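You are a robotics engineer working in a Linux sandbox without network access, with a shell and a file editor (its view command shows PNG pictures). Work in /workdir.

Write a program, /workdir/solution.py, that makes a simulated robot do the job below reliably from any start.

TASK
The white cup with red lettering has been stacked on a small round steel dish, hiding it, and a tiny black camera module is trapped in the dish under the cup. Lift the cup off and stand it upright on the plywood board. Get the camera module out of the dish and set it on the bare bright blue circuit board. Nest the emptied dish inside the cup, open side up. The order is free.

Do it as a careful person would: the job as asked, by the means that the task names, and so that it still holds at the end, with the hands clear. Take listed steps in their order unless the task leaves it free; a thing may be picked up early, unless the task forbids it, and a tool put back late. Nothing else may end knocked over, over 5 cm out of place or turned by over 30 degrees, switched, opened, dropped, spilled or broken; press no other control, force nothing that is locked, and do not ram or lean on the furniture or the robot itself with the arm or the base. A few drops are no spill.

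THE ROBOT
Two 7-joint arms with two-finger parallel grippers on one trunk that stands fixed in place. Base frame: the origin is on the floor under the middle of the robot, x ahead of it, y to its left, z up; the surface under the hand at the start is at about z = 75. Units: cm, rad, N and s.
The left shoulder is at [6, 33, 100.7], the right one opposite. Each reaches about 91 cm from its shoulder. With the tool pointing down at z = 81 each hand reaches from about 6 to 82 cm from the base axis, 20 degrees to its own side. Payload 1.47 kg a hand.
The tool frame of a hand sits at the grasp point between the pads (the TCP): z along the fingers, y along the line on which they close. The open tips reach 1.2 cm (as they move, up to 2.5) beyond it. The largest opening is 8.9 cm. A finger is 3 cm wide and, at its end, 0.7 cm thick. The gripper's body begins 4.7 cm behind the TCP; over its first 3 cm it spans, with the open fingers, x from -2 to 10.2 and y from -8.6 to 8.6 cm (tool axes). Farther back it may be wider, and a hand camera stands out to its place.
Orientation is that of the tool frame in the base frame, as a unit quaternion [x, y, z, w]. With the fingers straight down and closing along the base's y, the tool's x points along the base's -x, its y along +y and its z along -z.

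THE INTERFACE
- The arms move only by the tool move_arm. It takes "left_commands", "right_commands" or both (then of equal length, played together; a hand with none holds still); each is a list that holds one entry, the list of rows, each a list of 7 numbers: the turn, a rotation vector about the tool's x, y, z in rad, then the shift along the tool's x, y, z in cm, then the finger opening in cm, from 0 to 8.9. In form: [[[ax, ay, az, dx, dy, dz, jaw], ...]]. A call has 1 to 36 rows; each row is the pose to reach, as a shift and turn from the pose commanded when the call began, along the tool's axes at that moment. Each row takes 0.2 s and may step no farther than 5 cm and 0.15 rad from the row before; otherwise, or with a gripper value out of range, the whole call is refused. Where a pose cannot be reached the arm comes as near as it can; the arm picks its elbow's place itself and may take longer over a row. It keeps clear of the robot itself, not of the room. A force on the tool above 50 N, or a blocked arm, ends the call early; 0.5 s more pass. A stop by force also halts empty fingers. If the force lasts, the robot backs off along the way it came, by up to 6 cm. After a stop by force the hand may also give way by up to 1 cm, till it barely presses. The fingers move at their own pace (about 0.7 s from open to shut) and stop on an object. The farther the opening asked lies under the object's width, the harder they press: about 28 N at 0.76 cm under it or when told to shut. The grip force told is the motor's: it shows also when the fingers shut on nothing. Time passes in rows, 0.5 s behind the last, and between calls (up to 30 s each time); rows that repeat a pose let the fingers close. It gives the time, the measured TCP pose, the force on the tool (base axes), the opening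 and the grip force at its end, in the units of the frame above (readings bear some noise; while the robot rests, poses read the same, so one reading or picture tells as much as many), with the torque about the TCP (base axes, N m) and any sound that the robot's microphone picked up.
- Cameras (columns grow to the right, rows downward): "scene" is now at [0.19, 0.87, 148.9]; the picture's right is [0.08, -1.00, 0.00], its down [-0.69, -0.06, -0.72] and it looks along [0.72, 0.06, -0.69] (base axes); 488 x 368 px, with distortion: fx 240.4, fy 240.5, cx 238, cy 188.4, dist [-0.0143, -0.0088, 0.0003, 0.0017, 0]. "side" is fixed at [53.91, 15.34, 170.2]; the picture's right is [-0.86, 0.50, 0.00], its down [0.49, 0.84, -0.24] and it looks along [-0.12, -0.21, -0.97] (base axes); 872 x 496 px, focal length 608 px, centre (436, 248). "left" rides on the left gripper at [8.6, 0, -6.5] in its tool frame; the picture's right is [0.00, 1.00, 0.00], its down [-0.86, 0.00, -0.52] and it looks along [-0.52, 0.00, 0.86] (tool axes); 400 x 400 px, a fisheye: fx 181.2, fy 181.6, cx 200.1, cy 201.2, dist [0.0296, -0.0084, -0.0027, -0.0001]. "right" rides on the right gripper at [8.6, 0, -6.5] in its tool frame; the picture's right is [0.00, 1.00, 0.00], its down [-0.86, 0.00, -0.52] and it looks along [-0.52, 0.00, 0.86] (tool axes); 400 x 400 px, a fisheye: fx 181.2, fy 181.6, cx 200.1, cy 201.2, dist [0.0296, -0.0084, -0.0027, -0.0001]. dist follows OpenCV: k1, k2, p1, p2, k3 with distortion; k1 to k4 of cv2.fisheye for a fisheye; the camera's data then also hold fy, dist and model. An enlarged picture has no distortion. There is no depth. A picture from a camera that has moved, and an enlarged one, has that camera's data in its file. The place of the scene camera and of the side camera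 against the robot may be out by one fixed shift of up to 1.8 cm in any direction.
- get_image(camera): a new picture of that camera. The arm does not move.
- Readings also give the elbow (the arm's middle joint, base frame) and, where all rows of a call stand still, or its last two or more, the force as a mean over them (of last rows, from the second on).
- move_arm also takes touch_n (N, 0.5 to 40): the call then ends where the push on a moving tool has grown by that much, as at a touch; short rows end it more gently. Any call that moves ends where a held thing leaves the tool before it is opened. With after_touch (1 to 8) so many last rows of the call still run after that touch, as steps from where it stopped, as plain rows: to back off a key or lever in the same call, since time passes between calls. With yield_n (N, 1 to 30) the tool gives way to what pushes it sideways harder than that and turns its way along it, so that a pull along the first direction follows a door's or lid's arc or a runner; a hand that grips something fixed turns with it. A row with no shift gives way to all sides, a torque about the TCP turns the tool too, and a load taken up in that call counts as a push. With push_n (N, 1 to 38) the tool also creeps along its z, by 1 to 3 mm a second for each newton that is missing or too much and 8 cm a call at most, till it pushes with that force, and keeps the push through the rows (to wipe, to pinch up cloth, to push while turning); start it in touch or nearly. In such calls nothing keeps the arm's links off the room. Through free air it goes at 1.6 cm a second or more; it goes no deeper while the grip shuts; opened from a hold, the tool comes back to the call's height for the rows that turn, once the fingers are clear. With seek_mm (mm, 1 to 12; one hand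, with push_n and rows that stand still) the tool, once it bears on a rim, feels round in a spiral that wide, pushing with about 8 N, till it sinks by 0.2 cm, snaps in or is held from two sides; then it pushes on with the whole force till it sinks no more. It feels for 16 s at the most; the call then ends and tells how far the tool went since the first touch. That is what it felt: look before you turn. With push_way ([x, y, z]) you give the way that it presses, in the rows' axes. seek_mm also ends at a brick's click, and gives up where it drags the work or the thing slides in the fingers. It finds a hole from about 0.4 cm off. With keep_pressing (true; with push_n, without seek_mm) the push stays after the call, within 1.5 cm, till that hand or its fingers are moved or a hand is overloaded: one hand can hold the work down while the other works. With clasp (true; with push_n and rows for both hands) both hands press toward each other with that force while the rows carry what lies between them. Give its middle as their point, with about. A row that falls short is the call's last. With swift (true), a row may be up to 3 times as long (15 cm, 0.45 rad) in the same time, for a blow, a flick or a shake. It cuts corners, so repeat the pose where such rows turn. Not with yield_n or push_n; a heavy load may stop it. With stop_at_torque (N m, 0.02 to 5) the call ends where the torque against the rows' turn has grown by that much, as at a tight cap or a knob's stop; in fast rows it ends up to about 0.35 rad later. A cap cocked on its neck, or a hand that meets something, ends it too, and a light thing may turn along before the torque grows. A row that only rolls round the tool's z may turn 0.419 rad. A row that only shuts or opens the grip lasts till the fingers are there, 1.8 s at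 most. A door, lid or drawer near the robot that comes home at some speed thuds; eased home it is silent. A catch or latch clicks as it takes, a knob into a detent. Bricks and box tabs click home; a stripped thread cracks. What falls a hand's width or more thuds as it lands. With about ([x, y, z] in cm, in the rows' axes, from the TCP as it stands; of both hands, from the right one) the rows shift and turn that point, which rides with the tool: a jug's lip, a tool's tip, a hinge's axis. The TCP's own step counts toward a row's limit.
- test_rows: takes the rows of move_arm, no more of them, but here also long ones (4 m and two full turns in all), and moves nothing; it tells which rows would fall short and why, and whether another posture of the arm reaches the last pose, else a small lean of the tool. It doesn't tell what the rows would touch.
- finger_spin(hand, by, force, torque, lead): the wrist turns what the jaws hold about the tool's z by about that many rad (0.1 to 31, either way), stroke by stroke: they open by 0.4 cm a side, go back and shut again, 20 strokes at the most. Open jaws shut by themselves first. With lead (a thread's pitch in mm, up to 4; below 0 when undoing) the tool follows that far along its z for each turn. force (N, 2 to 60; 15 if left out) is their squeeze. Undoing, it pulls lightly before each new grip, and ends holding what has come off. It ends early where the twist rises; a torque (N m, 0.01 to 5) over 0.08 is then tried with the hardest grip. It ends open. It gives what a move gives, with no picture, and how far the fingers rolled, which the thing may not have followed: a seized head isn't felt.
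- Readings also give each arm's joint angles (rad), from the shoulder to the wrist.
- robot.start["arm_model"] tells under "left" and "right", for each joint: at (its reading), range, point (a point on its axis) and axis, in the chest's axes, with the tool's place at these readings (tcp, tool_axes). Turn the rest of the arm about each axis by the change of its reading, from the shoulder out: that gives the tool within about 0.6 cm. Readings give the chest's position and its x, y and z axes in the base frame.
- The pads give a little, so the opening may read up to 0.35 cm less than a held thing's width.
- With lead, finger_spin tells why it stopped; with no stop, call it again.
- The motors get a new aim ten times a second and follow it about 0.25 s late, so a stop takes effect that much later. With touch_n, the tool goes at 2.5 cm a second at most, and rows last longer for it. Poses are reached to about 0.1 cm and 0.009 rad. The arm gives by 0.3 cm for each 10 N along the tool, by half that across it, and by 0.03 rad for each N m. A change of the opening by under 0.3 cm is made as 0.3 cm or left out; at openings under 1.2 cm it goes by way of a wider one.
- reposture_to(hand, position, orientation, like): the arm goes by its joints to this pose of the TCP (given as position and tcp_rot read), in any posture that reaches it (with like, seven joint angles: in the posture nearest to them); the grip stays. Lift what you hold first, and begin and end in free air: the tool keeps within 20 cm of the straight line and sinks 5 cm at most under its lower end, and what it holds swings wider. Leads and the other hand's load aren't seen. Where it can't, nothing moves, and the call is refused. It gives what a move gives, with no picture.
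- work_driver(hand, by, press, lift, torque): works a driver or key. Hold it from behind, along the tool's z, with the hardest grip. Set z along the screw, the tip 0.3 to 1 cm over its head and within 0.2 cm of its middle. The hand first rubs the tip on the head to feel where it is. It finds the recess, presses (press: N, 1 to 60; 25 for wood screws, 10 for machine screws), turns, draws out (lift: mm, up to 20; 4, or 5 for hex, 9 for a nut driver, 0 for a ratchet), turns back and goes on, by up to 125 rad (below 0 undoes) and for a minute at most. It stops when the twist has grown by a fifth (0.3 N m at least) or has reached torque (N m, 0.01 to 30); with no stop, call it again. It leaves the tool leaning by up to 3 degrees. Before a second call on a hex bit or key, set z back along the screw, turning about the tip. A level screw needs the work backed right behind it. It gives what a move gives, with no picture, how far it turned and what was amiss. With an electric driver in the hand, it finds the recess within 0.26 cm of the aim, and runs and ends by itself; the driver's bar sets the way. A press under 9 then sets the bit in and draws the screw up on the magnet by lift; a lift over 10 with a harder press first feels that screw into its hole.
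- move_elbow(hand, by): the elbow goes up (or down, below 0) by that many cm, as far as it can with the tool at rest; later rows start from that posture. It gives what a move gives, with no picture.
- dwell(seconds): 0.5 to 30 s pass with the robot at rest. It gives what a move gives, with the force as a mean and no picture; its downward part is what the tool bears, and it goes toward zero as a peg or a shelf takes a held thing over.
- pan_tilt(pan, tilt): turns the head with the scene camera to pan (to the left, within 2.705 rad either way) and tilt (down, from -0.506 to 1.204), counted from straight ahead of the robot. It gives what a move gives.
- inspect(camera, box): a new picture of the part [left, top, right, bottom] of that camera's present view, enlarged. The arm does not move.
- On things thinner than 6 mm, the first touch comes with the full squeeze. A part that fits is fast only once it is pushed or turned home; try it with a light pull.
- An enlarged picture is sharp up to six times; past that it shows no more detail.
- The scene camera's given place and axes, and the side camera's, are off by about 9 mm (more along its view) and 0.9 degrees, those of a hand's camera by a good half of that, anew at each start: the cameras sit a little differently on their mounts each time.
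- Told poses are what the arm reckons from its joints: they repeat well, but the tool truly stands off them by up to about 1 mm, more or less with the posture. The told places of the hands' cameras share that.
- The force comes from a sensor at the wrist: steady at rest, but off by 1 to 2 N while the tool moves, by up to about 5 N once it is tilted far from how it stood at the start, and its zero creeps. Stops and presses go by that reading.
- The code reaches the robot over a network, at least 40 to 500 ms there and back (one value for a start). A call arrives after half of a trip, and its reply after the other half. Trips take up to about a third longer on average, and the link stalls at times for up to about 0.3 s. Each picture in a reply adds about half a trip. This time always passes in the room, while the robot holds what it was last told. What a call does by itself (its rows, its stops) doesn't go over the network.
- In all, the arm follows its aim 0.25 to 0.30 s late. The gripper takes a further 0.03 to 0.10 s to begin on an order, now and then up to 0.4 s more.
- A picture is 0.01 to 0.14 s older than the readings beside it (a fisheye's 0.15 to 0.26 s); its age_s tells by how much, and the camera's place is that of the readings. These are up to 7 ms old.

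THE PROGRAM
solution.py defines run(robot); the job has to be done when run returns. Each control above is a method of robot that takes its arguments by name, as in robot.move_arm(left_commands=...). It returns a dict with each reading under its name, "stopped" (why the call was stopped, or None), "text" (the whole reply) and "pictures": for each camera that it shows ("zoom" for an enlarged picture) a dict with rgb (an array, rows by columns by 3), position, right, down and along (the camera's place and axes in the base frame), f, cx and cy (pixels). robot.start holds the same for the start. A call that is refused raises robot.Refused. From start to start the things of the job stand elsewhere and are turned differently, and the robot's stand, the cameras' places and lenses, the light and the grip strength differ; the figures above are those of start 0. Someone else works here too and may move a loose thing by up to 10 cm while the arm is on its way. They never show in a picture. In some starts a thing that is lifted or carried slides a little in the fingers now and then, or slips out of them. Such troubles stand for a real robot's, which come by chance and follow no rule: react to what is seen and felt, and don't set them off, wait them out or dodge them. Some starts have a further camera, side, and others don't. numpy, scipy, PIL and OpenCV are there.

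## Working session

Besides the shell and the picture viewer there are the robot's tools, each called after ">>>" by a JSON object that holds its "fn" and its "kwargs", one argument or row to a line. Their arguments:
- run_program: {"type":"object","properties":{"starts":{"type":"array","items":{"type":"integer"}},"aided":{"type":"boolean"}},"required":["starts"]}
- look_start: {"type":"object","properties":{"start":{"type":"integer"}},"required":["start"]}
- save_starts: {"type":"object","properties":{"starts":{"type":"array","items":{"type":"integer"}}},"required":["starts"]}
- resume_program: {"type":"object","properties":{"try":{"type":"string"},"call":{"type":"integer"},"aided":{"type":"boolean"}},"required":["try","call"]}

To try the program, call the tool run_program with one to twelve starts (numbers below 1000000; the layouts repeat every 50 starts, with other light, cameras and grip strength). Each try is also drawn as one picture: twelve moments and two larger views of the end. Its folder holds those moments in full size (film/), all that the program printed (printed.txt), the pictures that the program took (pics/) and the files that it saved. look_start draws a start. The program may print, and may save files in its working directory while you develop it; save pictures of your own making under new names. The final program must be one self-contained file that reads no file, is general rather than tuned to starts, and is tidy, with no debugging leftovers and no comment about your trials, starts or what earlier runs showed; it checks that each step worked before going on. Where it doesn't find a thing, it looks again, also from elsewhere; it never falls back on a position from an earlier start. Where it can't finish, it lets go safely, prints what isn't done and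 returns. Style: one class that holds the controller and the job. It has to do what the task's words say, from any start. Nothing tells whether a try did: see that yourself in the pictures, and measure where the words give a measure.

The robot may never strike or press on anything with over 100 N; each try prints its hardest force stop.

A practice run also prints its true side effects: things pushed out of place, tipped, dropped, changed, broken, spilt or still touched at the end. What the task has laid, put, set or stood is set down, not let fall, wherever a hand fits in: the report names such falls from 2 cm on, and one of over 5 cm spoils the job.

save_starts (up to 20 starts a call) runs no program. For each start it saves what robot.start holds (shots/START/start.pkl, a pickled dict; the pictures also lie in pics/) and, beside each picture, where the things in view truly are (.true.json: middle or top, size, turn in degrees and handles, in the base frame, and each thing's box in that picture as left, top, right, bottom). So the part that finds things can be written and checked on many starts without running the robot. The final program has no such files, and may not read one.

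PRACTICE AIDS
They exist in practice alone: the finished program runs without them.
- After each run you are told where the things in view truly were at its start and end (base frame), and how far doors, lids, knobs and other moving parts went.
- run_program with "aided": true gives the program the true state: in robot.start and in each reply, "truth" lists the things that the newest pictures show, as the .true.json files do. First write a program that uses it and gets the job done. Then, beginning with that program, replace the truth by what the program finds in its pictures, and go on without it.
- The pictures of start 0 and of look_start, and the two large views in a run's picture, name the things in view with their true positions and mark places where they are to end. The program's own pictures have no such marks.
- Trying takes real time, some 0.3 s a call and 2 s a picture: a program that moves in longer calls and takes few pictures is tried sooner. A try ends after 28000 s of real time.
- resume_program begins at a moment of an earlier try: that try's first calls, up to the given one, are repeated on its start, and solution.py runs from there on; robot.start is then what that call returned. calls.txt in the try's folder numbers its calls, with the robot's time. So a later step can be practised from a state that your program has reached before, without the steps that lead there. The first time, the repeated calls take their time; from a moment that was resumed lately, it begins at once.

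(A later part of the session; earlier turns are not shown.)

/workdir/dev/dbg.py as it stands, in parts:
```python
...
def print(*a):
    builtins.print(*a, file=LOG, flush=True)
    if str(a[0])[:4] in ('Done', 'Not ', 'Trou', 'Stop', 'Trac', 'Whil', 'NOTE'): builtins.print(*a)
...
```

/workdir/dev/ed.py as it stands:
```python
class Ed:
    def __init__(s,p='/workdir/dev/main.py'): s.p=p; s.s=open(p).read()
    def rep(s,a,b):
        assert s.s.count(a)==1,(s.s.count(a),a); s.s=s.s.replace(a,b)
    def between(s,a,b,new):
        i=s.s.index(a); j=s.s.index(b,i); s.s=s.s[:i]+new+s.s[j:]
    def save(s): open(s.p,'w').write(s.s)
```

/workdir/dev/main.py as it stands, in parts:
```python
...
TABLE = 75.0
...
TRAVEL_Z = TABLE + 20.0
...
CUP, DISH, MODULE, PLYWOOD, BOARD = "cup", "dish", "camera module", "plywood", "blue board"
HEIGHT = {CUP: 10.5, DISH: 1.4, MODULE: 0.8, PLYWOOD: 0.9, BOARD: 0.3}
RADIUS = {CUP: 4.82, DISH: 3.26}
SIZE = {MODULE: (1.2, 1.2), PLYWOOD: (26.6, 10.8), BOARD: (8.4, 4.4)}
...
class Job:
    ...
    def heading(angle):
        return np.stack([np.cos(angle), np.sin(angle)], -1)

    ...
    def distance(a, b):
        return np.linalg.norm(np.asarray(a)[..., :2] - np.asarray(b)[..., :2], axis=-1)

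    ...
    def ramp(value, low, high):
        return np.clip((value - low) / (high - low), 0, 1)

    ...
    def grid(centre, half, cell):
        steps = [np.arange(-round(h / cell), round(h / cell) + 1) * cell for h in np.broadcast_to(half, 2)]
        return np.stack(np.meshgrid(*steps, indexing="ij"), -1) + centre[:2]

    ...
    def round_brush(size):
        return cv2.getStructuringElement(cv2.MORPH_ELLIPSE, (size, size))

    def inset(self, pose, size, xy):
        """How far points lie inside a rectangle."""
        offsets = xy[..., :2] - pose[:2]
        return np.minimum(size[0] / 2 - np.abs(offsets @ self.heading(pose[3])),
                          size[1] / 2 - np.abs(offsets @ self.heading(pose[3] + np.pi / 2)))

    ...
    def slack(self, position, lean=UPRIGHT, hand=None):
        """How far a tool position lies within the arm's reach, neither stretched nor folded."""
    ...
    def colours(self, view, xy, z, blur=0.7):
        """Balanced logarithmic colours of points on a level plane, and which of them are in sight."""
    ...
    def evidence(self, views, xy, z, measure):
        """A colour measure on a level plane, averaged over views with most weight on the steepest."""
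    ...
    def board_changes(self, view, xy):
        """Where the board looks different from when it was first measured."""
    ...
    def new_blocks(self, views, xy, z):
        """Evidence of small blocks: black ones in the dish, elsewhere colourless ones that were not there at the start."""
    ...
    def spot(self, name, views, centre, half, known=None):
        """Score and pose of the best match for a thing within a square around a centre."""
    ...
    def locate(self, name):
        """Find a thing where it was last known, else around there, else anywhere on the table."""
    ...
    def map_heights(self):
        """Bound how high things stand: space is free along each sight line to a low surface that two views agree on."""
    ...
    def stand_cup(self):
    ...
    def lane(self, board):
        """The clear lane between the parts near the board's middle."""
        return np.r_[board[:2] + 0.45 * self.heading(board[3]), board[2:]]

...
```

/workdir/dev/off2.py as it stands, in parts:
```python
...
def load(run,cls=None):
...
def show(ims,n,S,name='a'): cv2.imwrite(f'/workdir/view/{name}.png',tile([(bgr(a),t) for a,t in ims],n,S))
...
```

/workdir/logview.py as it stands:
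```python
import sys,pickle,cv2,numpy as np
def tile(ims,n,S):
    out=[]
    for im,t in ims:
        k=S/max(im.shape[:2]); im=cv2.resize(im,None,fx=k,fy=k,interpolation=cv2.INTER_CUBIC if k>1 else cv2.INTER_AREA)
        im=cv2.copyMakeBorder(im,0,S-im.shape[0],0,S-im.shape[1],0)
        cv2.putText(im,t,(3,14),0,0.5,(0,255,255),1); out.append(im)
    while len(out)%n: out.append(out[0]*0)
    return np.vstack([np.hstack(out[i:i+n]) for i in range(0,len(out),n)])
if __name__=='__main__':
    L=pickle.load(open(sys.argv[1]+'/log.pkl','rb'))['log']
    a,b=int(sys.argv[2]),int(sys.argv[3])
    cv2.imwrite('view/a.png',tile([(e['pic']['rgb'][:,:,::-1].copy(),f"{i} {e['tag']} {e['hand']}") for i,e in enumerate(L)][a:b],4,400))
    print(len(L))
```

View /workdir/view/a.png

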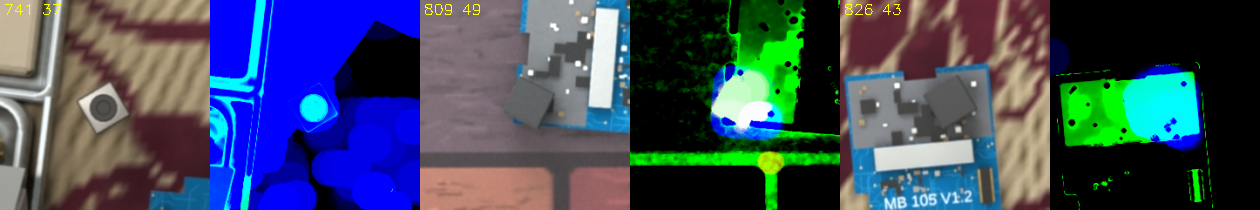

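```bash
cd /workdir; cat > /tmp/e.py <<'EOF'
import sys; sys.path.insert(0,'/workdir/dev')
from ed import Ed
e=Ed()
e.rep('''        brush = self.round_brush(round(0.35 / (xy[1, 0, 0] - xy[0, 0, 0])) | 1)
        return cv2.dilate(cv2.erode(self.ramp(change, 0.25, 0.45), brush), brush, iterations=3)
''','''        brush = self.round_brush(round(0.3 / (xy[1, 0, 0] - xy[0, 0, 0])) | 1)
        change = cv2.morphologyEx(self.ramp(change, 0.2, 0.35), cv2.MORPH_OPEN, brush)
        return cv2.erode(cv2.dilate(change, brush, iterations=4), brush, iterations=3)
''')
e.save()
EOF
python3 /tmp/e.py; python3 t24.py | grep -v "^741 [3-6]"; cat > t25.py <<'EOF'
import sys; sys.path.insert(0,'dev')
from off2 import *
ims=[]
for r in sorted(glob.glob('/workdir/runs/02[34]_*')):
    s,V=load(r)
    v=[v for v in V if 'measure' in v['tag'] and 'set_module' in v['tag']][0]; s.things=v['things']; s.hand=v['hand']
    s.bare_board=(v,s.spot(BOARD,[v],s.things[BOARD],1.5)[1]); out=[]
    for i,v in enumerate(V):
        if v['tag'].endswith('check_module/zoom'):
            s.things=v['things']; lane=s.lane(s.things[BOARD]); sc,p=s.spot(MODULE,[v],lane,1.5); out.append('%.2f %s %.1f'%(sc,s.module_face,s.distance(p,lane)))
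            if sc<1.1 and len(out)==1:
                xy=s.grid(lane,3.1,3.1/120); ims+=[(np.exp(s.colours(v,xy,75.9)[0])*160,f'{r[-3:]} {i}'),(np.dstack([s.new_blocks([v],xy,75.9),s.evidence([v],xy,75.9,s.colourless),s.board_changes(v,xy)])*255,'')]
    print(r[-12:],out[:3])
show(ims[:30],6,210)
EOF
python3 t25.py
```

```text
809 47 S sc 0.40 d 3.22 inset 0.4 180 back
809 53 S sc 0.31 d 5.93 inset -0.2 12 back
826 43 M sc 0.54 d 0.18 inset 1.1 180 back
108
23_start1029 ['1.30 lens 0.1', '1.32 lens 0.1']
23_start1040 ['1.37 lens 0.2', '1.37 lens 0.2']
23_start1044 ['1.24 lens 0.2', '1.24 lens 0.2']
023_start720 ['0.74 side 0.1', '0.77 side 0.3', '0.75 side 0.1']
023_start734 ['0.92 lens 0.4', '0.91 lens 0.3']
023_start739 ['1.07 lens 0.2', '0.98 lens 0.1']
023_start801 ['1.37 lens 0.2', '1.37 lens 0.2']
023_start809 ['1.30 lens 0.2', '1.30 lens 0.2']
023_start813 ['1.38 lens 0.2', '1.38 lens 0.2']
023_start826 ['1.33 lens 0.2', '1.33 lens 0.2']
023_start837 ['1.36 lens 0.2', '1.37 lens 0.2']
023_start845 ['1.40 lens 0.2', '1.39 lens 0.2']
024_start710 ['1.29 lens 0.3']
024_start734 ['0.87 lens 0.2']
024_start809 ['1.30 lens 0.2']
024_start822 ['1.28 lens 0.1']
024_start826 ['1.22 lens 2.0']
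024_start833 ['1.29 lens 0.3']
```

View /workdir/view/a.png

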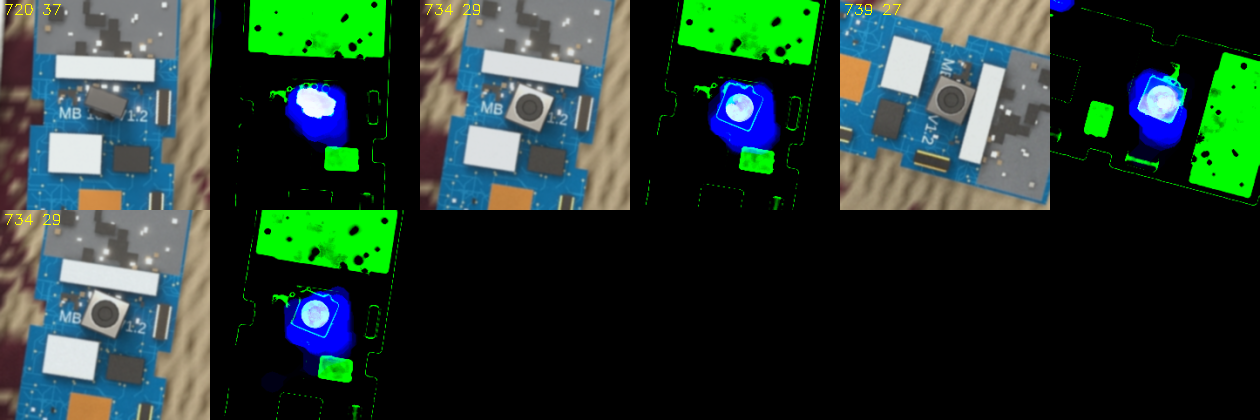

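```bash
cd /workdir; cat > /tmp/e.py <<'EOF'
import sys; sys.path.insert(0,'/workdir/dev')
from ed import Ed
e=Ed()
e.rep('''        return cv2.erode(cv2.dilate(change, brush, iterations=4), brush, iterations=3)
''','''        return cv2.morphologyEx(change, cv2.MORPH_CLOSE, brush, iterations=3)
''')
e.rep('''            return room + 3 * min(self.slack(np.r_[place, TRAVEL_Z]), 3) - 0.7 * abs(shift)
        return plywood[:2] + max(np.linspace(-5, 5, 9), key=merit) * self.heading(plywood[3])
''','''            change = min(self.distance(place, self.things[CUP]), 7.5)
            return room + 2 * change + 3 * min(self.slack(np.r_[place, TRAVEL_Z]), 3) - 0.7 * abs(shift)
        return plywood[:2] + max(np.linspace(-7.5, 7.5, 13), key=merit) * self.heading(plywood[3])
''')
e.rep('''        """A place on the plywood's middle line that is in reach and leaves room at the dish and the board."""''','''        """A new place on the plywood's middle line that is in reach and leaves room at the dish and the board."""''')
e.rep('''        if self.distance(self.locate(DISH), self.things[CUP]) < RADIUS[CUP]:
            raise LookupError("the dish lies amiss in the cup, out of the fingers' reach")
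        self.map_heights()
''','''        try:
            if self.distance(self.locate(DISH), self.things[CUP]) < 2 * RADIUS[CUP] and not self.cup_shifted:
                raise LookupError("the dish lies against the cup")
        except LookupError:
            # A dish that leans on the cup falls flat when the cup is stood elsewhere.
            if self.cup_shifted:
                raise
            self.cup_shifted = True
            return self.stand_cup()
        if self.distance(self.things[DISH], self.things[CUP]) < RADIUS[CUP]:
            raise LookupError("the dish lies amiss in the cup, out of the fingers' reach")
        self.map_heights()
''')
e.rep('''        self.dish_upturned, self.dish_nested = False, False
''','''        self.dish_upturned = self.dish_nested = self.cup_shifted = False
''')
e.save()
EOF
python3 /tmp/e.py; python3 t24.py | grep -v "^741 [3-6]"; python3 t25.py | cut -c1-60 | paste - - -
```

```text
809 47 S sc 0.40 d 3.22 inset 0.4 180 back
809 49 M sc 0.78 d 0.19 inset 0.4 180 side
809 53 S sc 0.31 d 5.93 inset -0.2 12 back
826 43 M sc 0.64 d 0.19 inset 1.1 180 back
108
23_start1029 ['1.30 lens 0.1', '1.32 lens 0.1']	23_start1040 ['1.36 lens 0.2', '1.36 lens 0.2']	23_start1044 ['1.24 lens 0.2', '1.23 lens 0.2']
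023_start720 ['0.70 side 0.0', '0.77 side 0.3', '0.70 side 0	023_start734 ['0.92 lens 0.4', '0.91 lens 0.3']	023_start739 ['1.05 lens 0.2', '0.97 lens 0.1']
023_start801 ['1.37 lens 0.2', '1.37 lens 0.2']	023_start809 ['1.30 lens 0.2', '1.30 lens 0.2']	023_start813 ['1.37 lens 0.2', '1.37 lens 0.2']
023_start826 ['1.33 lens 0.2', '1.33 lens 0.2']	023_start837 ['1.36 lens 0.2', '1.37 lens 0.2']	023_start845 ['1.40 lens 0.2', '1.39 lens 0.2']
024_start710 ['1.29 lens 0.3']	024_start734 ['0.87 lens 0.2']	024_start809 ['1.30 lens 0.2']
024_start822 ['1.28 lens 0.1']	024_start826 ['1.29 lens 2.0']	024_start833 ['1.28 lens 0.3']
```

```bash
cd /workdir; cat > /tmp/e.py <<'EOF'
import sys; sys.path.insert(0,'/workdir/dev')
from ed import Ed
e=Ed()
e.rep(''', 3) - 0.7 * abs(shift)''',''', 3) - 0.12 * shift ** 2''')
e.between('''        try:
            if self.distance(self.locate(DISH)''','''        self.map_heights()
        if self.dish_upturned''','''        dish = self.search(DISH)
        apart = 0 if dish is None else self.distance(dish, self.things[CUP])
        if apart < 2 * RADIUS[CUP] and not self.cup_shifted:
            # A dish that leans on the cup, unrecognised, falls flat when the cup is stood elsewhere.
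            self.cup_shifted = True
            return self.stand_cup()
        if apart < RADIUS[CUP]:
            raise LookupError("the dish is nowhere within the fingers' reach")
''')
e.rep('''    def locate(self, name):
        """Find a thing where it was last known, else around there, else anywhere on the table."""''','''    def search(self, name):
        """Look for a thing where it was last known, else around there, else anywhere; gives its pose or None."""''')
e.rep('''        raise LookupError(f"the {name} is nowhere to be seen")
''','''        return None

    def locate(self, name):
        if self.search(name) is None:
            raise LookupError(f"the {name} is nowhere to be seen")
        return self.things[name]
''')
e.rep('''            if DISH not in self.things or self.distance(cup, self.things[DISH]) < 11 and cup[2] > TABLE + HEIGHT[CUP] + 1.1:
''','''            on_dish = cup[2] > TABLE + HEIGHT[CUP] + 0.7 and self.inset(self.things[PLYWOOD], SIZE[PLYWOOD], cup) < 0
            if DISH not in self.things or on_dish and self.distance(cup, self.things[DISH]) < 11:
''')
e.save()
EOF
python3 /tmp/e.py; cp dev/main.py dev/main_v3.py; cat dev/main.py dev/dbg.py > solution.py; python3 -c "import ast;ast.parse(open('solution.py').read())"
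```

```text
(no output)
```

>>> {"fn": "run_program", "kwargs": {
  "starts": [720,826,1104,1141,1145,1110,1102,1108,1127,1131,1147,1103]
}}

```text
start 720: the program ran to its end; ended at 237 s after 132 calls; force stops 0; side effects: none; picture: runs/026_start720/film.png
truly, at the start (base frame, cm): white tool cup middle [51.8, -12.0, 81.7], turned 90.0 degrees; plywood work board middle [47.9, 9.5, 75.4], turned -82.0 degrees; blue main board middle [81.3, 3.2, 75.3], turned -92.0 degrees; steel tweezers middle [39.7, -39.0, 75.4], turned 90.0 degrees; tweezers leg middle [40.3, -40.0, 75.4], turned to -0.0 degrees (shut 0.0, open 5.0); black board brush middle [60.5, 11.5, 75.8], turned 87.0 degrees
truly, at the end (base frame, cm): white tool cup middle [47.9, 9.2, 81.2], turned 115.0 degrees; plywood work board middle [47.9, 9.5, 75.4], turned -82.0 degrees; camera module middle [81.8, 3.2, 75.6], turned 68.0 degrees; blue main board middle [81.3, 3.2, 75.3], turned -93.0 degrees; steel parts dish middle [47.4, 8.8, 77.0], turned 110.0 degrees; steel tweezers middle [39.7, -39.0, 75.4], turned 90.0 degrees; tweezers leg middle [40.3, -40.0, 75.4], turned to -0.0 degrees (shut 0.0, open 5.0)
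truly, parts that move: tweezers leg turns from 0 (shut) to 5 (open) degrees: -0 at the start, -0 to -0 on the way, -0 at the end
Done.

start 826: the program ran to its end; ended at 260 s after 149 calls; force stops 0; side effects: none; picture: runs/026_start826/film.png
truly, at the start (base frame, cm): white tool cup middle [46.8, -12.0, 81.7], turned 90.0 degrees; plywood work board middle [35.7, 17.5, 75.4], turned -44.0 degrees; blue main board middle [55.6, -4.1, 75.1], turned -85.0 degrees
truly, at the end (base frame, cm): white tool cup middle [35.5, 17.6, 81.2], turned 123.0 degrees; plywood work board middle [35.7, 17.5, 75.4], turned -44.0 degrees; camera module middle [56.1, -4.2, 75.5], turned 120.0 degrees; blue main board middle [55.7, -4.2, 75.1], turned -85.0 degrees; steel parts dish middle [35.2, 17.5, 77.0], turned 110.0 degrees; steel tweezers middle [34.7, -39.0, 75.4], turned 90.0 degrees; tweezers leg middle [35.3, -40.0, 75.4], turned to -0.0 degrees (shut 0.0, open 5.0); white adaptor box middle [56.5, -55.0, 78.0], turned 86.0 degrees
truly, parts that move: tweezers leg turns from 0 (shut) to 5 (open) degrees: -0 at the start, -0 to -0 on the way, -0 at the end; phone louder key slides from 0 (shut) to 1 (open) mm: -0 at the start, -0 to -0 on the way, -0 at the end
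Trouble: the dish is not in the fingers.
Done.

start 1104: the program ran to its end; ended at 215 s after 138 calls; force stops 0; side effects: none; picture: runs/026_start1104/film.png
truly, at the start (base frame, cm): white tool cup middle [51.8, -12.0, 81.7], turned 90.0 degrees; plywood work board middle [41.5, 26.4, 75.4], turned 96.0 degrees; blue main board middle [67.4, -10.1, 75.1], turned 171.0 degrees
truly, at the end (base frame, cm): white tool cup middle [41.5, 26.2, 81.2], turned 124.0 degrees; plywood work board middle [41.5, 26.4, 75.4], turned 96.0 degrees; blue main board middle [67.4, -10.1, 75.1], turned 171.0 degrees; steel parts dish middle [41.2, 25.5, 77.0], turned 122.0 degrees; steel tweezers middle [39.7, -39.0, 75.4], turned 90.0 degrees; tweezers leg middle [40.3, -40.0, 75.4], turned to -0.0 degrees (shut 0.0, open 5.0)
truly, parts that move: tweezers leg turns from 0 (shut) to 5 (open) degrees: -0 at the start, -0 to -0 on the way, -0 at the end; red main switch turns from -12 (shut) to 12 (open) degrees: 12 at the start, 12 to 12 on the way, 12 at the end
Done.

start 1141: the program ran to its end; ended at 206 s after 121 calls; force stops 0; side effects: none; picture: runs/026_start1141/film.png
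truly, at the start (base frame, cm): white tool cup middle [46.8, -17.0, 81.7], turned 90.0 degrees; plywood work board middle [32.5, 2.0, 75.4], turned -101.0 degrees; blue main board middle [73.6, -22.7, 75.1], turned 86.0 degrees; black board brush middle [55.5, 6.5, 75.8], turned 87.0 degrees; solder reel middle [64.0, 2.5, 76.3], turned 90.0 degrees; red screwdriver middle [57.5, 22.5, 75.6], turned 160.0 degrees
truly, at the end (base frame, cm): white tool cup middle [32.5, 2.1, 81.2], turned 137.0 degrees; plywood work board middle [32.5, 2.0, 75.4], turned -101.0 degrees; blue main board middle [73.5, -22.7, 75.1], turned 85.0 degrees; steel parts dish middle [32.4, 1.9, 77.0], turned 122.0 degrees; steel tweezers middle [34.7, -44.0, 75.4], turned 90.0 degrees; tweezers leg middle [35.3, -45.0, 75.4], turned to -0.0 degrees (shut 0.0, open 5.0); white adaptor box middle [56.5, -60.0, 78.0], turned 86.0 degrees
truly, parts that move: tweezers leg turns from 0 (shut) to 5 (open) degrees: -0 at the start, -0 to -0 on the way, -0 at the end; phone louder key slides from 0 (shut) to 1 (open) mm: -0 at the start, -0 to -0 on the way, -0 at the end; red main switch turns from -12 (shut) to 12 (open) degrees: 12 at the start, 12 to 12 on the way, 12 at the end; right socket switch turns from -12 (shut) to 12 (open) degrees: -12 at the start, -12 to -12 on the way, -12 at the end
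Done.

start 1145: the program ran to its end; ended at 209 s after 118 calls; force stops 0; side effects: none; picture: runs/026_start1145/film.png
truly, at the start (base frame, cm): white tool cup middle [51.8, -17.0, 81.7], turned 90.0 degrees; plywood work board middle [44.6, 12.2, 75.4], turned -107.0 degrees; blue main board middle [68.1, -15.2, 75.1], turned 116.0 degrees; black board brush middle [60.5, 6.5, 75.8], turned 87.0 degrees; steel tweezers middle [39.7, -44.0, 75.4], turned 90.0 degrees; tweezers leg middle [40.3, -45.0, 75.4], turned to -0.0 degrees (shut 0.0, open 5.0); solder reel middle [69.0, 2.5, 76.3], turned 90.0 degrees; red screwdriver middle [62.5, 22.5, 75.6], turned 160.0 degrees
truly, at the end (base frame, cm): white tool cup middle [44.5, 12.3, 81.2], turned 120.0 degrees; plywood work board middle [44.6, 12.2, 75.4], turned -107.0 degrees; blue main board middle [68.0, -15.1, 75.1], turned 116.0 degrees; steel parts dish middle [43.8, 12.2, 77.0], turned 121.0 degrees; steel tweezers middle [39.7, -44.0, 75.4], turned 90.0 degrees; tweezers leg middle [40.3, -45.0, 75.4], turned to -0.0 degrees (shut 0.0, open 5.0)
truly, parts that move: tweezers leg turns from 0 (shut) to 5 (open) degrees: -0 at the start, -0 to -0 on the way, -0 at the end; red main switch turns from -12 (shut) to 12 (open) degrees: 12 at the start, 12 to 12 on the way, 12 at the end
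Done.

start 1110: the program ran to its end; ended at 207 s after 120 calls; force stops 0; side effects: none; picture: runs/026_start1110/film.png
truly, at the start (base frame, cm): white tool cup middle [51.8, -12.0, 81.7], turned 90.0 degrees; plywood work board middle [40.8, 9.1, 75.4], turned -171.0 degrees; blue main board middle [41.2, -5.5, 75.1], turned 40.0 degrees; steel tweezers middle [39.7, -39.0, 75.4], turned 90.0 degrees; tweezers leg middle [40.3, -40.0, 75.4], turned to -0.0 degrees (shut 0.0, open 5.0); black board brush middle [60.5, 11.5, 75.8], turned 87.0 degrees; solder reel middle [69.0, 7.5, 76.3], turned 90.0 degrees; pale phone mid-frame middle [64.0, -28.0, 75.3], turned 95.0 degrees
truly, at the end (base frame, cm): white tool cup middle [40.6, 9.0, 81.2], turned 120.0 degrees; plywood work board middle [40.8, 9.1, 75.4], turned -171.0 degrees; camera module middle [40.9, -5.2, 75.5], turned 128.0 degrees; blue main board middle [41.1, -5.4, 75.1], turned 40.0 degrees; steel parts dish middle [40.1, 8.8, 77.0], turned 116.0 degrees; steel tweezers middle [39.7, -39.0, 75.4], turned 90.0 degrees; tweezers leg middle [40.3, -40.0, 75.4], turned to -0.0 degrees (shut 0.0, open 5.0)
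truly, parts that move: tweezers leg turns from 0 (shut) to 5 (open) degrees: -0 at the start, -0 to -0 on the way, -0 at the end
Done.

start 1102: the program ran to its end; ended at 290 s after 194 calls; force stops 0; side effects: none; picture: runs/026_start1102/film.png
truly, at the start (base frame, cm): white tool cup middle [46.8, -12.0, 81.7], turned 90.0 degrees; plywood work board middle [38.8, 28.7, 75.4], turned 81.0 degrees; blue main board middle [50.8, -22.9, 75.1], turned -2.0 degrees; pale phone mid-frame middle [59.0, -28.0, 75.3], turned 95.0 degrees; tweezers leg middle [35.3, -40.0, 75.4], turned to -0.0 degrees (shut 0.0, open 5.0); steel tweezers middle [34.7, -39.0, 75.4], turned 90.0 degrees; black board brush middle [55.5, 11.5, 75.8], turned 87.0 degrees
truly, at the end (base frame, cm): white tool cup middle [38.8, 28.6, 81.2], turned 131.0 degrees; plywood work board middle [38.8, 28.7, 75.4], turned 81.0 degrees; camera module middle [50.7, -22.6, 75.6], turned 103.0 degrees; blue main board middle [50.8, -22.9, 75.1], turned -2.0 degrees; steel parts dish middle [38.2, 28.3, 77.0], turned 130.0 degrees; steel tweezers middle [34.7, -39.0, 75.4], turned 90.0 degrees; tweezers leg middle [35.3, -40.0, 75.4], turned to -0.0 degrees (shut 0.0, open 5.0); white adaptor box middle [56.5, -55.0, 78.0], turned 86.0 degrees
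truly, parts that move: tweezers leg turns from 0 (shut) to 5 (open) degrees: -0 at the start, -0 to -0 on the way, -0 at the end; red main switch turns from -12 (shut) to 12 (open) degrees: 12 at the start, 12 to 12 on the way, 12 at the end
Trouble: the dish is not in the fingers.
Trouble: the dish is not in the fingers.
Trouble: the dish is not in the fingers.
Done.

start 1108: the program ran to its end; ended at 233 s after 126 calls; force stops 0; side effects: none; picture: runs/026_start1108/film.png
truly, at the start (base frame, cm): white tool cup middle [41.8, -17.0, 81.7], turned 90.0 degrees; plywood work board middle [36.1, 30.1, 75.4], turned -78.0 degrees; blue main board middle [56.1, -5.5, 75.1], turned -82.0 degrees; black board brush middle [50.5, 6.5, 75.8], turned 87.0 degrees; red screwdriver middle [52.5, 22.5, 75.6], turned 160.0 degrees; solder reel middle [59.0, 2.5, 76.3], turned 90.0 degrees
truly, at the end (base frame, cm): white tool cup middle [35.9, 29.8, 81.2], turned 140.0 degrees; plywood work board middle [36.1, 30.1, 75.4], turned -78.0 degrees; camera module middle [56.5, -5.3, 75.5], turned 23.0 degrees; blue main board middle [56.2, -5.5, 75.1], turned -82.0 degrees; steel parts dish middle [35.7, 29.6, 77.0], turned -26.0 degrees; tweezers leg middle [30.3, -45.0, 75.4], turned to -0.0 degrees (shut 0.0, open 5.0); steel tweezers middle [29.7, -44.0, 75.4], turned 90.0 degrees; red glue box middle [62.5, 41.0, 81.0], turned 95.0 degrees; white adaptor box middle [51.5, -60.0, 78.0], turned 86.0 degrees; pale phone mid-frame middle [54.0, -33.0, 75.3], turned 95.0 degrees
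truly, parts that move: tweezers leg turns from 0 (shut) to 5 (open) degrees: -0 at the start, -0 to -0 on the way, -0 at the end; phone louder key slides from 0 (shut) to 1 (open) mm: -0 at the start, -0 to -0 on the way, -0 at the end; phone quieter key slides from 0 (shut) to 1 (open) mm: -0 at the start, -0 to -0 on the way, -0 at the end
Done.

start 1127: the program ran to its end; ended at 186 s after 121 calls; force stops 0; side effects: none; picture: runs/026_start1127/film.png
truly, at the start (base frame, cm): white tool cup middle [46.8, -7.0, 81.7], turned 90.0 degrees; plywood work board middle [36.3, 33.8, 75.4], turned 81.0 degrees; blue main board middle [47.6, 11.5, 75.1], turned -155.0 degrees; black board brush middle [55.5, 16.5, 75.8], turned 87.0 degrees; tweezers leg middle [35.3, -35.0, 75.4], turned to -0.0 degrees (shut 0.0, open 5.0); steel tweezers middle [34.7, -34.0, 75.4], turned 90.0 degrees; red screwdriver middle [57.5, 32.5, 75.6], turned 160.0 degrees; pale phone mid-frame middle [59.0, -23.0, 75.3], turned 95.0 degrees; solder reel middle [64.0, 12.5, 76.3], turned 90.0 degrees
truly, at the end (base frame, cm): white tool cup middle [36.3, 33.8, 81.2], turned 135.0 degrees; plywood work board middle [36.3, 33.8, 75.4], turned 81.0 degrees; camera module middle [47.7, 11.2, 75.6], turned 63.0 degrees; blue main board middle [47.6, 11.5, 75.1], turned -155.0 degrees; steel parts dish middle [36.0, 33.5, 77.0], turned 137.0 degrees; steel tweezers middle [34.7, -34.0, 75.4], turned 90.0 degrees; tweezers leg middle [35.3, -35.0, 75.4], turned to -0.0 degrees (shut 0.0, open 5.0); white adaptor box middle [56.5, -50.0, 78.0], turned 86.0 degrees
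truly, parts that move: tweezers leg turns from 0 (shut) to 5 (open) degrees: -0 at the start, -0 to -0 on the way, -0 at the end; red main switch turns from -12 (shut) to 12 (open) degrees: 12 at the start, 12 to 12 on the way, 12 at the end
Done.

start 1131: the program ran to its end; ended at 179 s after 118 calls; force stops 0; side effects: none; picture: runs/026_start1131/film.png
truly, at the start (base frame, cm): white tool cup middle [46.8, -7.0, 81.7], turned 90.0 degrees; plywood work board middle [35.8, 27.6, 75.4], turned -76.0 degrees; blue main board middle [47.6, 7.1, 75.1], turned -31.0 degrees; tweezers leg middle [35.3, -35.0, 75.4], turned to -0.0 degrees (shut 0.0, open 5.0); steel tweezers middle [34.7, -34.0, 75.4], turned 90.0 degrees
truly, at the end (base frame, cm): white tool cup middle [35.8, 27.4, 81.2], turned 125.0 degrees; plywood work board middle [35.8, 27.6, 75.4], turned -76.0 degrees; camera module middle [47.7, 7.5, 75.5], turned 59.0 degrees; blue main board middle [47.6, 7.1, 75.1], turned -31.0 degrees; steel parts dish middle [35.3, 27.4, 77.0], turned 128.0 degrees; steel tweezers middle [34.7, -34.0, 75.4], turned 90.0 degrees; tweezers leg middle [35.3, -35.0, 75.4], turned to -0.0 degrees (shut 0.0, open 5.0); white adaptor box middle [56.5, -50.0, 78.0], turned 86.0 degrees
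truly, parts that move: tweezers leg turns from 0 (shut) to 5 (open) degrees: -0 at the start, -0 to -0 on the way, -0 at the end; red main switch turns from -12 (shut) to 12 (open) degrees: 12 at the start, 12 to 12 on the way, 12 at the end
Done.

start 1147: the program ran to its end; ended at 224 s after 130 calls; force stops 0; side effects: pressed on wallx- with the arm or base; picture: runs/026_start1147/film.png
truly, at the start (base frame, cm): white tool cup middle [41.8, -7.0, 81.7], turned 90.0 degrees; plywood work board middle [32.8, 36.4, 75.4], turned -107.0 degrees; blue main board middle [31.3, 0.0, 75.1], turned -93.0 degrees; pale phone mid-frame middle [54.0, -23.0, 75.3], turned 95.0 degrees; black board brush middle [50.5, 16.5, 75.8], turned 87.0 degrees; tweezers leg middle [30.3, -35.0, 75.4], turned to -0.0 degrees (shut 0.0, open 5.0); steel tweezers middle [29.7, -34.0, 75.4], turned 90.0 degrees
truly, at the end (base frame, cm): white tool cup middle [32.6, 36.5, 81.2], turned 144.0 degrees; plywood work board middle [32.8, 36.4, 75.4], turned -107.0 degrees; camera module middle [31.8, 0.0, 75.6], turned 128.0 degrees; blue main board middle [31.3, 0.0, 75.1], turned -93.0 degrees; steel parts dish middle [32.1, 36.3, 77.0], turned 144.0 degrees; tweezers leg middle [30.3, -35.0, 75.4], turned to -0.0 degrees (shut 0.0, open 5.0); steel tweezers middle [29.7, -34.0, 75.4], turned 90.0 degrees; white adaptor box middle [51.5, -50.0, 78.0], turned 86.0 degrees; red glue box middle [62.5, 51.0, 81.0], turned 95.0 degrees; red screwdriver middle [52.5, 32.5, 75.6], turned 160.0 degrees; pale phone mid-frame middle [54.0, -23.0, 75.3], turned 95.0 degrees
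truly, parts that move: tweezers leg turns from 0 (shut) to 5 (open) degrees: -0 at the start, -0 to -0 on the way, -0 at the end; red main switch turns from -12 (shut) to 12 (open) degrees: 12 at the start, 12 to 12 on the way, 12 at the end; phone quieter key slides from 0 (shut) to 1 (open) mm: -0 at the start, -0 to -0 on the way, -0 at the end
Trouble: stopped in row 12 (right hand): the arm was blocked (forearm on something outside); the commanded pose is now the measured one.
Trouble: stopped in row 3 (right hand): the arm was blocked; the commanded pose is now the measured one.
Trouble: stopped in row 3 (right hand): the arm was blocked (forearm on something outside); the commanded pose is now the measured one.
Trouble: stopped in row 3 (right hand): the arm was blocked (forearm on something outside); the commanded pose is now the measured one.
Trouble: stopped in row 4 (right hand): the arm was blocked; the commanded pose is now the measured one.
Done.

start 1103: the program ran to its end; ended at 182 s after 119 calls; force stops 0; side effects: none; picture: runs/026_start1103/film.png
truly, at the start (base frame, cm): white tool cup middle [46.8, -17.0, 81.7], turned 90.0 degrees; plywood work board middle [43.7, 3.3, 75.4], turned -85.0 degrees; blue main board middle [58.5, -17.4, 75.1], turned 171.0 degrees; black board brush middle [55.5, 6.5, 75.8], turned 87.0 degrees; solder reel middle [64.0, 2.5, 76.3], turned 90.0 degrees; red screwdriver middle [57.5, 22.5, 75.6], turned 160.0 degrees
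truly, at the end (base frame, cm): white tool cup middle [44.0, 3.3, 81.2], turned 113.0 degrees; plywood work board middle [43.7, 3.3, 75.4], turned -85.0 degrees; camera module middle [58.5, -18.0, 75.6], turned 106.0 degrees; blue main board middle [58.5, -17.4, 75.1], turned 171.0 degrees; steel parts dish middle [43.3, 3.2, 77.0], turned 111.0 degrees; steel tweezers middle [34.7, -44.0, 75.4], turned 90.0 degrees; tweezers leg middle [35.3, -45.0, 75.4], turned to -0.0 degrees (shut 0.0, open 5.0); white adaptor box middle [56.5, -60.0, 78.0], turned 86.0 degrees
truly, parts that move: tweezers leg turns from 0 (shut) to 5 (open) degrees: -0 at the start, -0 to -0 on the way, -0 at the end; phone louder key slides from 0 (shut) to 1 (open) mm: -0 at the start, -0 to -0 on the way, -0 at the end; red main switch turns from -12 (shut) to 12 (open) degrees: 12 at the start, 12 to 12 on the way, 12 at the end
Done.
```

```bash
cd /workdir; grep -v "SPOT\|CIRCLE\|MAP" runs/026_start1147/log.txt | cut -c1-150 | sed -n 1,75p
```

```text
1 t=5.6 job/survey/take/park/travel r [33.95, -42.02, 112.01] q=0.1,-0.3,-0.6 e=-35 F=[-0.1, 0.0, 0.1] op=0.0 
2 t=8.0 job/survey/travel l [42.77, 25.11, 104.51] q=1.1,-0.7,-2.0 e=44 F=[0.0, -0.3, -0.1] op=0.0 
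3 t=9.8 job/survey/travel/raise_elbow l [42.75, 25.13, 104.51] q=0.3,-0.1,-2.3 e=35 F=[-0.4, -0.2, 0.1] op=0.0 
5 t=12.8 job/survey/travel l [51.98, 14.45, 100.52] q=0.3,0.1,-1.2 e=30 F=[-0.2, 0.3, -0.2] op=0.0 
7 t=16.6 job/survey/travel l [61.72, 11.49, 98.52] q=0.4,-0.1,0.2 e=26 F=[-0.3, 0.1, -0.2] op=0.0 
9 t=20.6 job/survey/travel l [47.41, 18.06, 95.48] q=0.5,-0.1,1.6 e=32 F=[-0.1, 0.2, -0.4] op=0.0 
   MOUNT [-0.01 -0.1  -0.24 -0.   -0.01 -0.  ]
11 t=25.4 job/survey/take/park/travel l [34.05, 41.97, 112.09] q=0.6,-0.5,-0.3 e=45 F=[0.0, 0.1, -0.3] op=0.0 
12 t=29.9 job/survey/travel r [43.01, -25.13, 104.51] q=0.7,-0.4,-2.2 e=-39 F=[0.0, 0.0, 0.0] op=0.0 
14 t=33.0 job/survey/travel r [52.04, -14.71, 100.55] q=0.7,-0.3,-1.2 e=-30 F=[-0.1, 0.1, -0.1] op=0.0 
16 t=36.9 job/survey/travel r [61.52, -11.68, 98.69] q=0.7,-0.5,0.1 e=-24 F=[0.0, -0.1, 0.2] op=0.0 
17 t=38.3 job/survey/travel/settle r [61.36, -11.66, 98.59] q=0.7,-0.5,0.1 e=-24 F=[-0.1, 0.0, 0.1] op=0.0 
19 t=42.2 job/survey/travel r [47.24, -17.81, 95.5] q=0.9,-0.5,1.6 e=-34 F=[-0.2, 0.2, 0.3] op=0.0 
20 t=43.5 job/survey/travel/settle r [47.19, -17.71, 95.62] q=0.9,-0.5,1.7 e=-34 F=[-0.1, -0.2, 0.0] op=0.0 
   MOUNT [-0.11  0.8  -0.04 -0.02 -0.   -0.  ]
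22 t=51.7 job/stand_cup/take_hand_for/take/park/travel r [38.09, -34.45, 106.88] q=0.9,-0.6,0.5 e=-48 F=[-0.2, 0.2, -0.1] op=0.0 stopped in row 12 (ri
Trouble: stopped in row 12 (right hand): the arm was blocked (forearm on something outside); the commanded pose is now the measured one.
23 t=54.4 job/stand_cup/take_hand_for/take/park/travel r [36.73, -36.2, 108.1] q=0.8,-0.6,0.2 e=-47 F=[0.1, 0.2, 0.2] op=0.0 stopped in row 3 (right h
Trouble: stopped in row 3 (right hand): the arm was blocked; the commanded pose is now the measured one.
24 t=55.6 job/stand_cup/take_hand_for/take/park/travel r [36.05, -37.52, 109.04] q=0.8,-0.6,0.1 e=-48 F=[0.3, -0.1, -0.3] op=0.0 stopped in row 3 (rig
Trouble: stopped in row 3 (right hand): the arm was blocked (forearm on something outside); the commanded pose is now the measured one.
25 t=57.9 job/stand_cup/take_hand_for/take/park/travel r [35.41, -38.07, 109.36] q=0.8,-0.6,0.0 e=-47 F=[-0.3, 0.1, 0.1] op=0.0 stopped in row 3 (righ
Trouble: stopped in row 3 (right hand): the arm was blocked (forearm on something outside); the commanded pose is now the measured one.
26 t=61.3 job/stand_cup/take_hand_for/take/park/travel r [34.32, -40.48, 110.96] q=0.7,-0.6,-0.2 e=-46 F=[0.2, 0.1, -0.1] op=0.0 stopped in row 4 (rig
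Trouble: stopped in row 4 (right hand): the arm was blocked; the commanded pose is now the measured one.
27 t=65.0 job/stand_cup/locate/search/sight/hover/travel l [36.46, 44.15, 94.98] q=1.0,-1.0,-1.6 e=55 F=[-0.4, 0.3, 0.0] op=3.47 
28 t=66.8 job/stand_cup/locate/search/sight/hover/travel/raise_elbow l [36.44, 44.18, 94.97] q=0.1,-0.4,-2.1 e=37 F=[-0.4, 0.1, 0.1] op=3.47 
31 t=71.3 job/stand_cup/locate/search/sight/hover/travel l [42.22, 1.36, 95.07] q=0.5,0.2,-0.9 e=29 F=[-0.8, 0.2, -0.4] op=3.47 
34 t=74.9 job/stand_cup/travel l [37.24, -6.65, 95.03] q=0.6,0.3,-0.7 e=27 F=[-0.4, 0.3, -0.4] op=3.47 
35 t=76.4 job/stand_cup/travel/settle l [37.21, -6.66, 90.97] q=0.6,0.3,-0.7 e=26 F=[-0.2, 0.5, 0.3] op=3.47 
37 t=79.8 job/stand_cup/lower l [37.28, -6.69, 86.87] q=0.6,0.3,-0.6 e=25 F=[-0.4, 0.1, -0.2] op=3.47 
38 t=81.3 job/stand_cup/lower l [37.24, -6.72, 86.19] q=0.6,0.3,-0.6 e=25 F=[-0.3, 0.2, -0.1] op=3.47 
39 t=82.8 job/stand_cup/grip/set_jaw l [37.31, -6.72, 86.31] q=0.6,0.3,-0.6 e=25 F=[-0.1, 0.6, 2.0] op=0.6 
40 t=84.1 job/stand_cup/rise l [37.23, -6.65, 87.39] q=0.6,0.3,-0.7 e=25 F=[-0.3, 0.3, -1.2] op=0.6 
41 t=85.5 job/stand_cup/carry l [37.23, -6.66, 87.82] q=0.6,0.3,-0.7 e=25 F=[-0.5, 0.0, -1.4] op=0.6 
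42 t=91.8 job/stand_cup/carry l [30.04, 32.98, 87.61] q=0.1,-0.1,-0.6 e=35 F=[-0.3, 0.4, -1.3] op=0.6 
43 t=93.2 job/stand_cup/carry/settle l [30.09, 32.95, 87.11] q=0.1,-0.1,-0.6 e=35 F=[-0.3, 0.3, -1.1] op=0.6 
45 t=95.2 job/stand_cup/lower l [30.02, 33.04, 86.4] q=0.1,-0.1,-0.6 e=35 F=[-0.3, 0.3, -0.9] op=0.6 
46 t=96.9 job/stand_cup/lower l [30.18, 33.03, 86.03] q=0.1,-0.1,-0.6 e=35 F=[-0.1, 0.0, -0.4] op=0.6 TOUCH
47 t=98.1 job/stand_cup/lower l [30.05, 33.07, 86.0] q=0.1,-0.1,-0.6 e=35 F=[-0.1, 0.4, 0.0] op=0.6 TOUCH
48 t=99.4 job/stand_cup/release/set_jaw l [30.06, 33.07, 86.0] q=0.1,-0.1,-0.6 e=35 F=[-0.1, 0.1, -0.1] op=2.48 
49 t=101.1 job/stand_cup/rise l [30.09, 33.07, 94.99] q=0.1,-0.1,-0.6 e=35 F=[-0.2, 0.4, -0.5] op=2.48 
50 t=104.6 job/check_cup/locate/search/sight/hover/travel l [36.31, 44.34, 94.99] q=0.3,-0.6,-2.0 e=40 F=[-0.6, 0.2, -0.4] op=2.48 
51 t=106.2 job/check_cup/locate/search/sight/hover/travel/raise_elbow l [36.33, 44.36, 94.96] q=-0.3,-0.1,-2.3 e=31 F=[-0.2, 0.2, -0.1] op=2.48 
55 t=110.5 job/set_module/locate/search/sight/hover/travel l [32.33, 8.48, 95.01] q=-0.0,0.7,-1.2 e=29 F=[-0.1, 0.3, -0.2] op=2.21 
56 t=112.4 job/set_module/locate/search/sight/hover/travel/raise_elbow l [32.34, 8.47, 94.99] q=0.8,-0.1,-0.9 e=37 F=[0.0, 0.3, 0.1] op=2.21 
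59 t=115.3 job/set_module/locate/search/locate/search/sight/hover/travel l [42.17, 1.51, 94.92] q=0.8,-0.1,-0.9 e=28 F=[-0.3, 0.1, -0.2] op=2.21 
64 t=120.8 job/set_module/poise/travel l [41.74, -6.88, 95.1] q=0.9,-0.0,-0.7 e=24 F=[-0.1, 0.2, 0.1] op=2.21 
65 t=122.7 job/set_module/poise/travel/settle l [41.67, -6.94, 80.06] q=0.9,-0.0,-0.7 e=20 F=[-0.1, -0.1, 0.1] op=2.21 
67 t=125.0 job/set_module/lower l [41.66, -6.84, 78.68] q=0.9,-0.0,-0.7 e=20 F=[-0.3, 0.1, 0.1] op=2.21 
68 t=127.5 job/set_module/lower l [41.73, -6.9, 77.9] q=0.9,-0.0,-0.7 e=19 F=[-0.2, -0.1, 0.4] op=2.21 TOUCH
69 t=128.8 job/set_module l [41.74, -6.9, 77.96] q=0.9,-0.0,-0.7 e=19 F=[-0.2, 0.0, 0.0] op=2.21 
70 t=130.2 job/set_module/grip/set_jaw l [41.75, -6.9, 77.99] q=0.9,-0.0,-0.8 e=19 F=[-0.1, -0.1, 0.5] op=1.2 
71 t=131.7 job/set_module/rise l [41.77, -6.94, 79.82] q=0.9,-0.0,-0.8 e=20 F=[-0.2, 0.2, 0.2] op=1.2 
72 t=133.1 job/set_module/carry l [41.75, -6.93, 80.18] q=0.9,-0.0,-0.8 e=20 F=[-0.5, 0.3, 0.1] op=1.2 
73 t=135.8 job/set_module/carry l [31.77, 0.11, 80.3] q=1.0,-0.1,-0.0 e=26 F=[-0.4, -0.1, 0.0] op=1.2 
75 t=138.2 job/set_module/lower l [31.67, 0.13, 78.59] q=1.0,-0.1,-0.0 e=25 F=[-0.4, -0.2, 0.3] op=1.2 
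76 t=140.6 job/set_module/lower l [31.73, 0.09, 77.88] q=1.0,-0.1,-0.0 e=24 F=[-0.4, 0.2, 0.4] op=1.2 TOUCH
77 t=141.9 job/set_module/release/set_jaw l [31.73, 0.09, 77.88] q=1.0,-0.1,-0.0 e=24 F=[-0.4, 0.0, 0.0] op=2.21 
78 t=143.9 job/set_module l [31.68, 0.14, 80.38] q=1.0,-0.1,-0.0 e=26 F=[-0.3, -0.1, -0.2] op=2.21 
79 t=145.8 job/set_module/rise l [31.65, 0.15, 94.98] q=1.0,-0.1,0.0 e=33 F=[-0.2, 0.2, 0.4] op=2.21 
80 t=148.3 job/check_module/locate/search/sight/hover/travel l [32.3, 8.43, 95.05] q=1.0,-0.2,-0.9 e=38 F=[-0.5, 0.0, 0.3] op=2.21 
85 t=153.2 job/nest_dish/locate/search/sight/hover/travel l [36.26, 44.24, 95.07] q=0.7,-0.9,-1.8 e=47 F=[0.0, 0.0, 0.0] op=2.21 
86 t=154.9 job/nest_dish/locate/search/sight/hover/travel/raise_elbow l [36.28, 44.27, 95.07] q=-0.1,-0.3,-2.2 e=34 F=[-0.3, -0.1, 0.2] op=2.21 
87 t=156.3 job/nest_dish/locate/search/sight/hover/travel/settle l [36.18, 44.19, 94.99] q=-0.1,-0.3,-2.2 e=34 F=[-0.2, 0.0, 0.2] op=2.21 
90 t=160.4 job/nest_dish/search/sight/hover/travel l [42.13, 1.48, 94.89] q=0.3,0.4,-0.9 e=29 F=[-0.2, 0.0, 0.2] op=2.21 
91 t=161.7 job/nest_dish/search/sight/hover/travel/settle l [42.18, 1.68, 95.01] q=0.3,0.4,-0.9 e=29 F=[-0.1, 0.0, 0.3] op=2.21 
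92 t=163.1 job/nest_dish/search/sight/hover/travel/settle l [42.12, 1.51, 94.99] q=0.3,0.4,-0.9 e=29 F=[-0.2, -0.1, 0.2] op=2.21 
95 t=167.0 job/nest_dish/poise/travel l [38.97, -6.72, 95.01] q=0.4,0.5,-0.7 e=27 F=[-0.1, 0.1, 0.1] op=2.21 
96 t=168.9 job/nest_dish/poise/travel/settle l [38.9, -6.72, 80.19] q=0.5,0.4,-0.6 e=24 F=[0.1, 0.2, 0.2] op=2.21 
98 t=171.1 job/nest_dish/lower l [38.94, -6.71, 78.78] q=0.5,0.4,-0.5 e=23 F=[-0.2, -0.2, 0.3] op=2.21 
99 t=173.9 job/nest_dish/lower l [38.96, -6.72, 77.89] q=0.5,0.4,-0.5 e=23 F=[-0.4, 0.1, 0.9] op=2.21 TOUCH
100 t=175.3 job/nest_dish l [38.96, -6.72, 77.89] q=0.5,0.4,-0.5 e=23 F=[-0.1, 0.1, 0.7] op=2.21 
101 t=176.6 job/nest_dish/grip/set_jaw l [39.04, -6.7, 78.07] q=0.5,0.4,-0.5 e=23 F=[0.6, -0.3, 2.8] op=0.99 
102 t=179.2 job/nest_dish/carry l [39.02, -6.72, 82.01] q=0.4,0.5,-0.6 e=24 F=[0.1, 0.2, 0.0] op=0.71 
```

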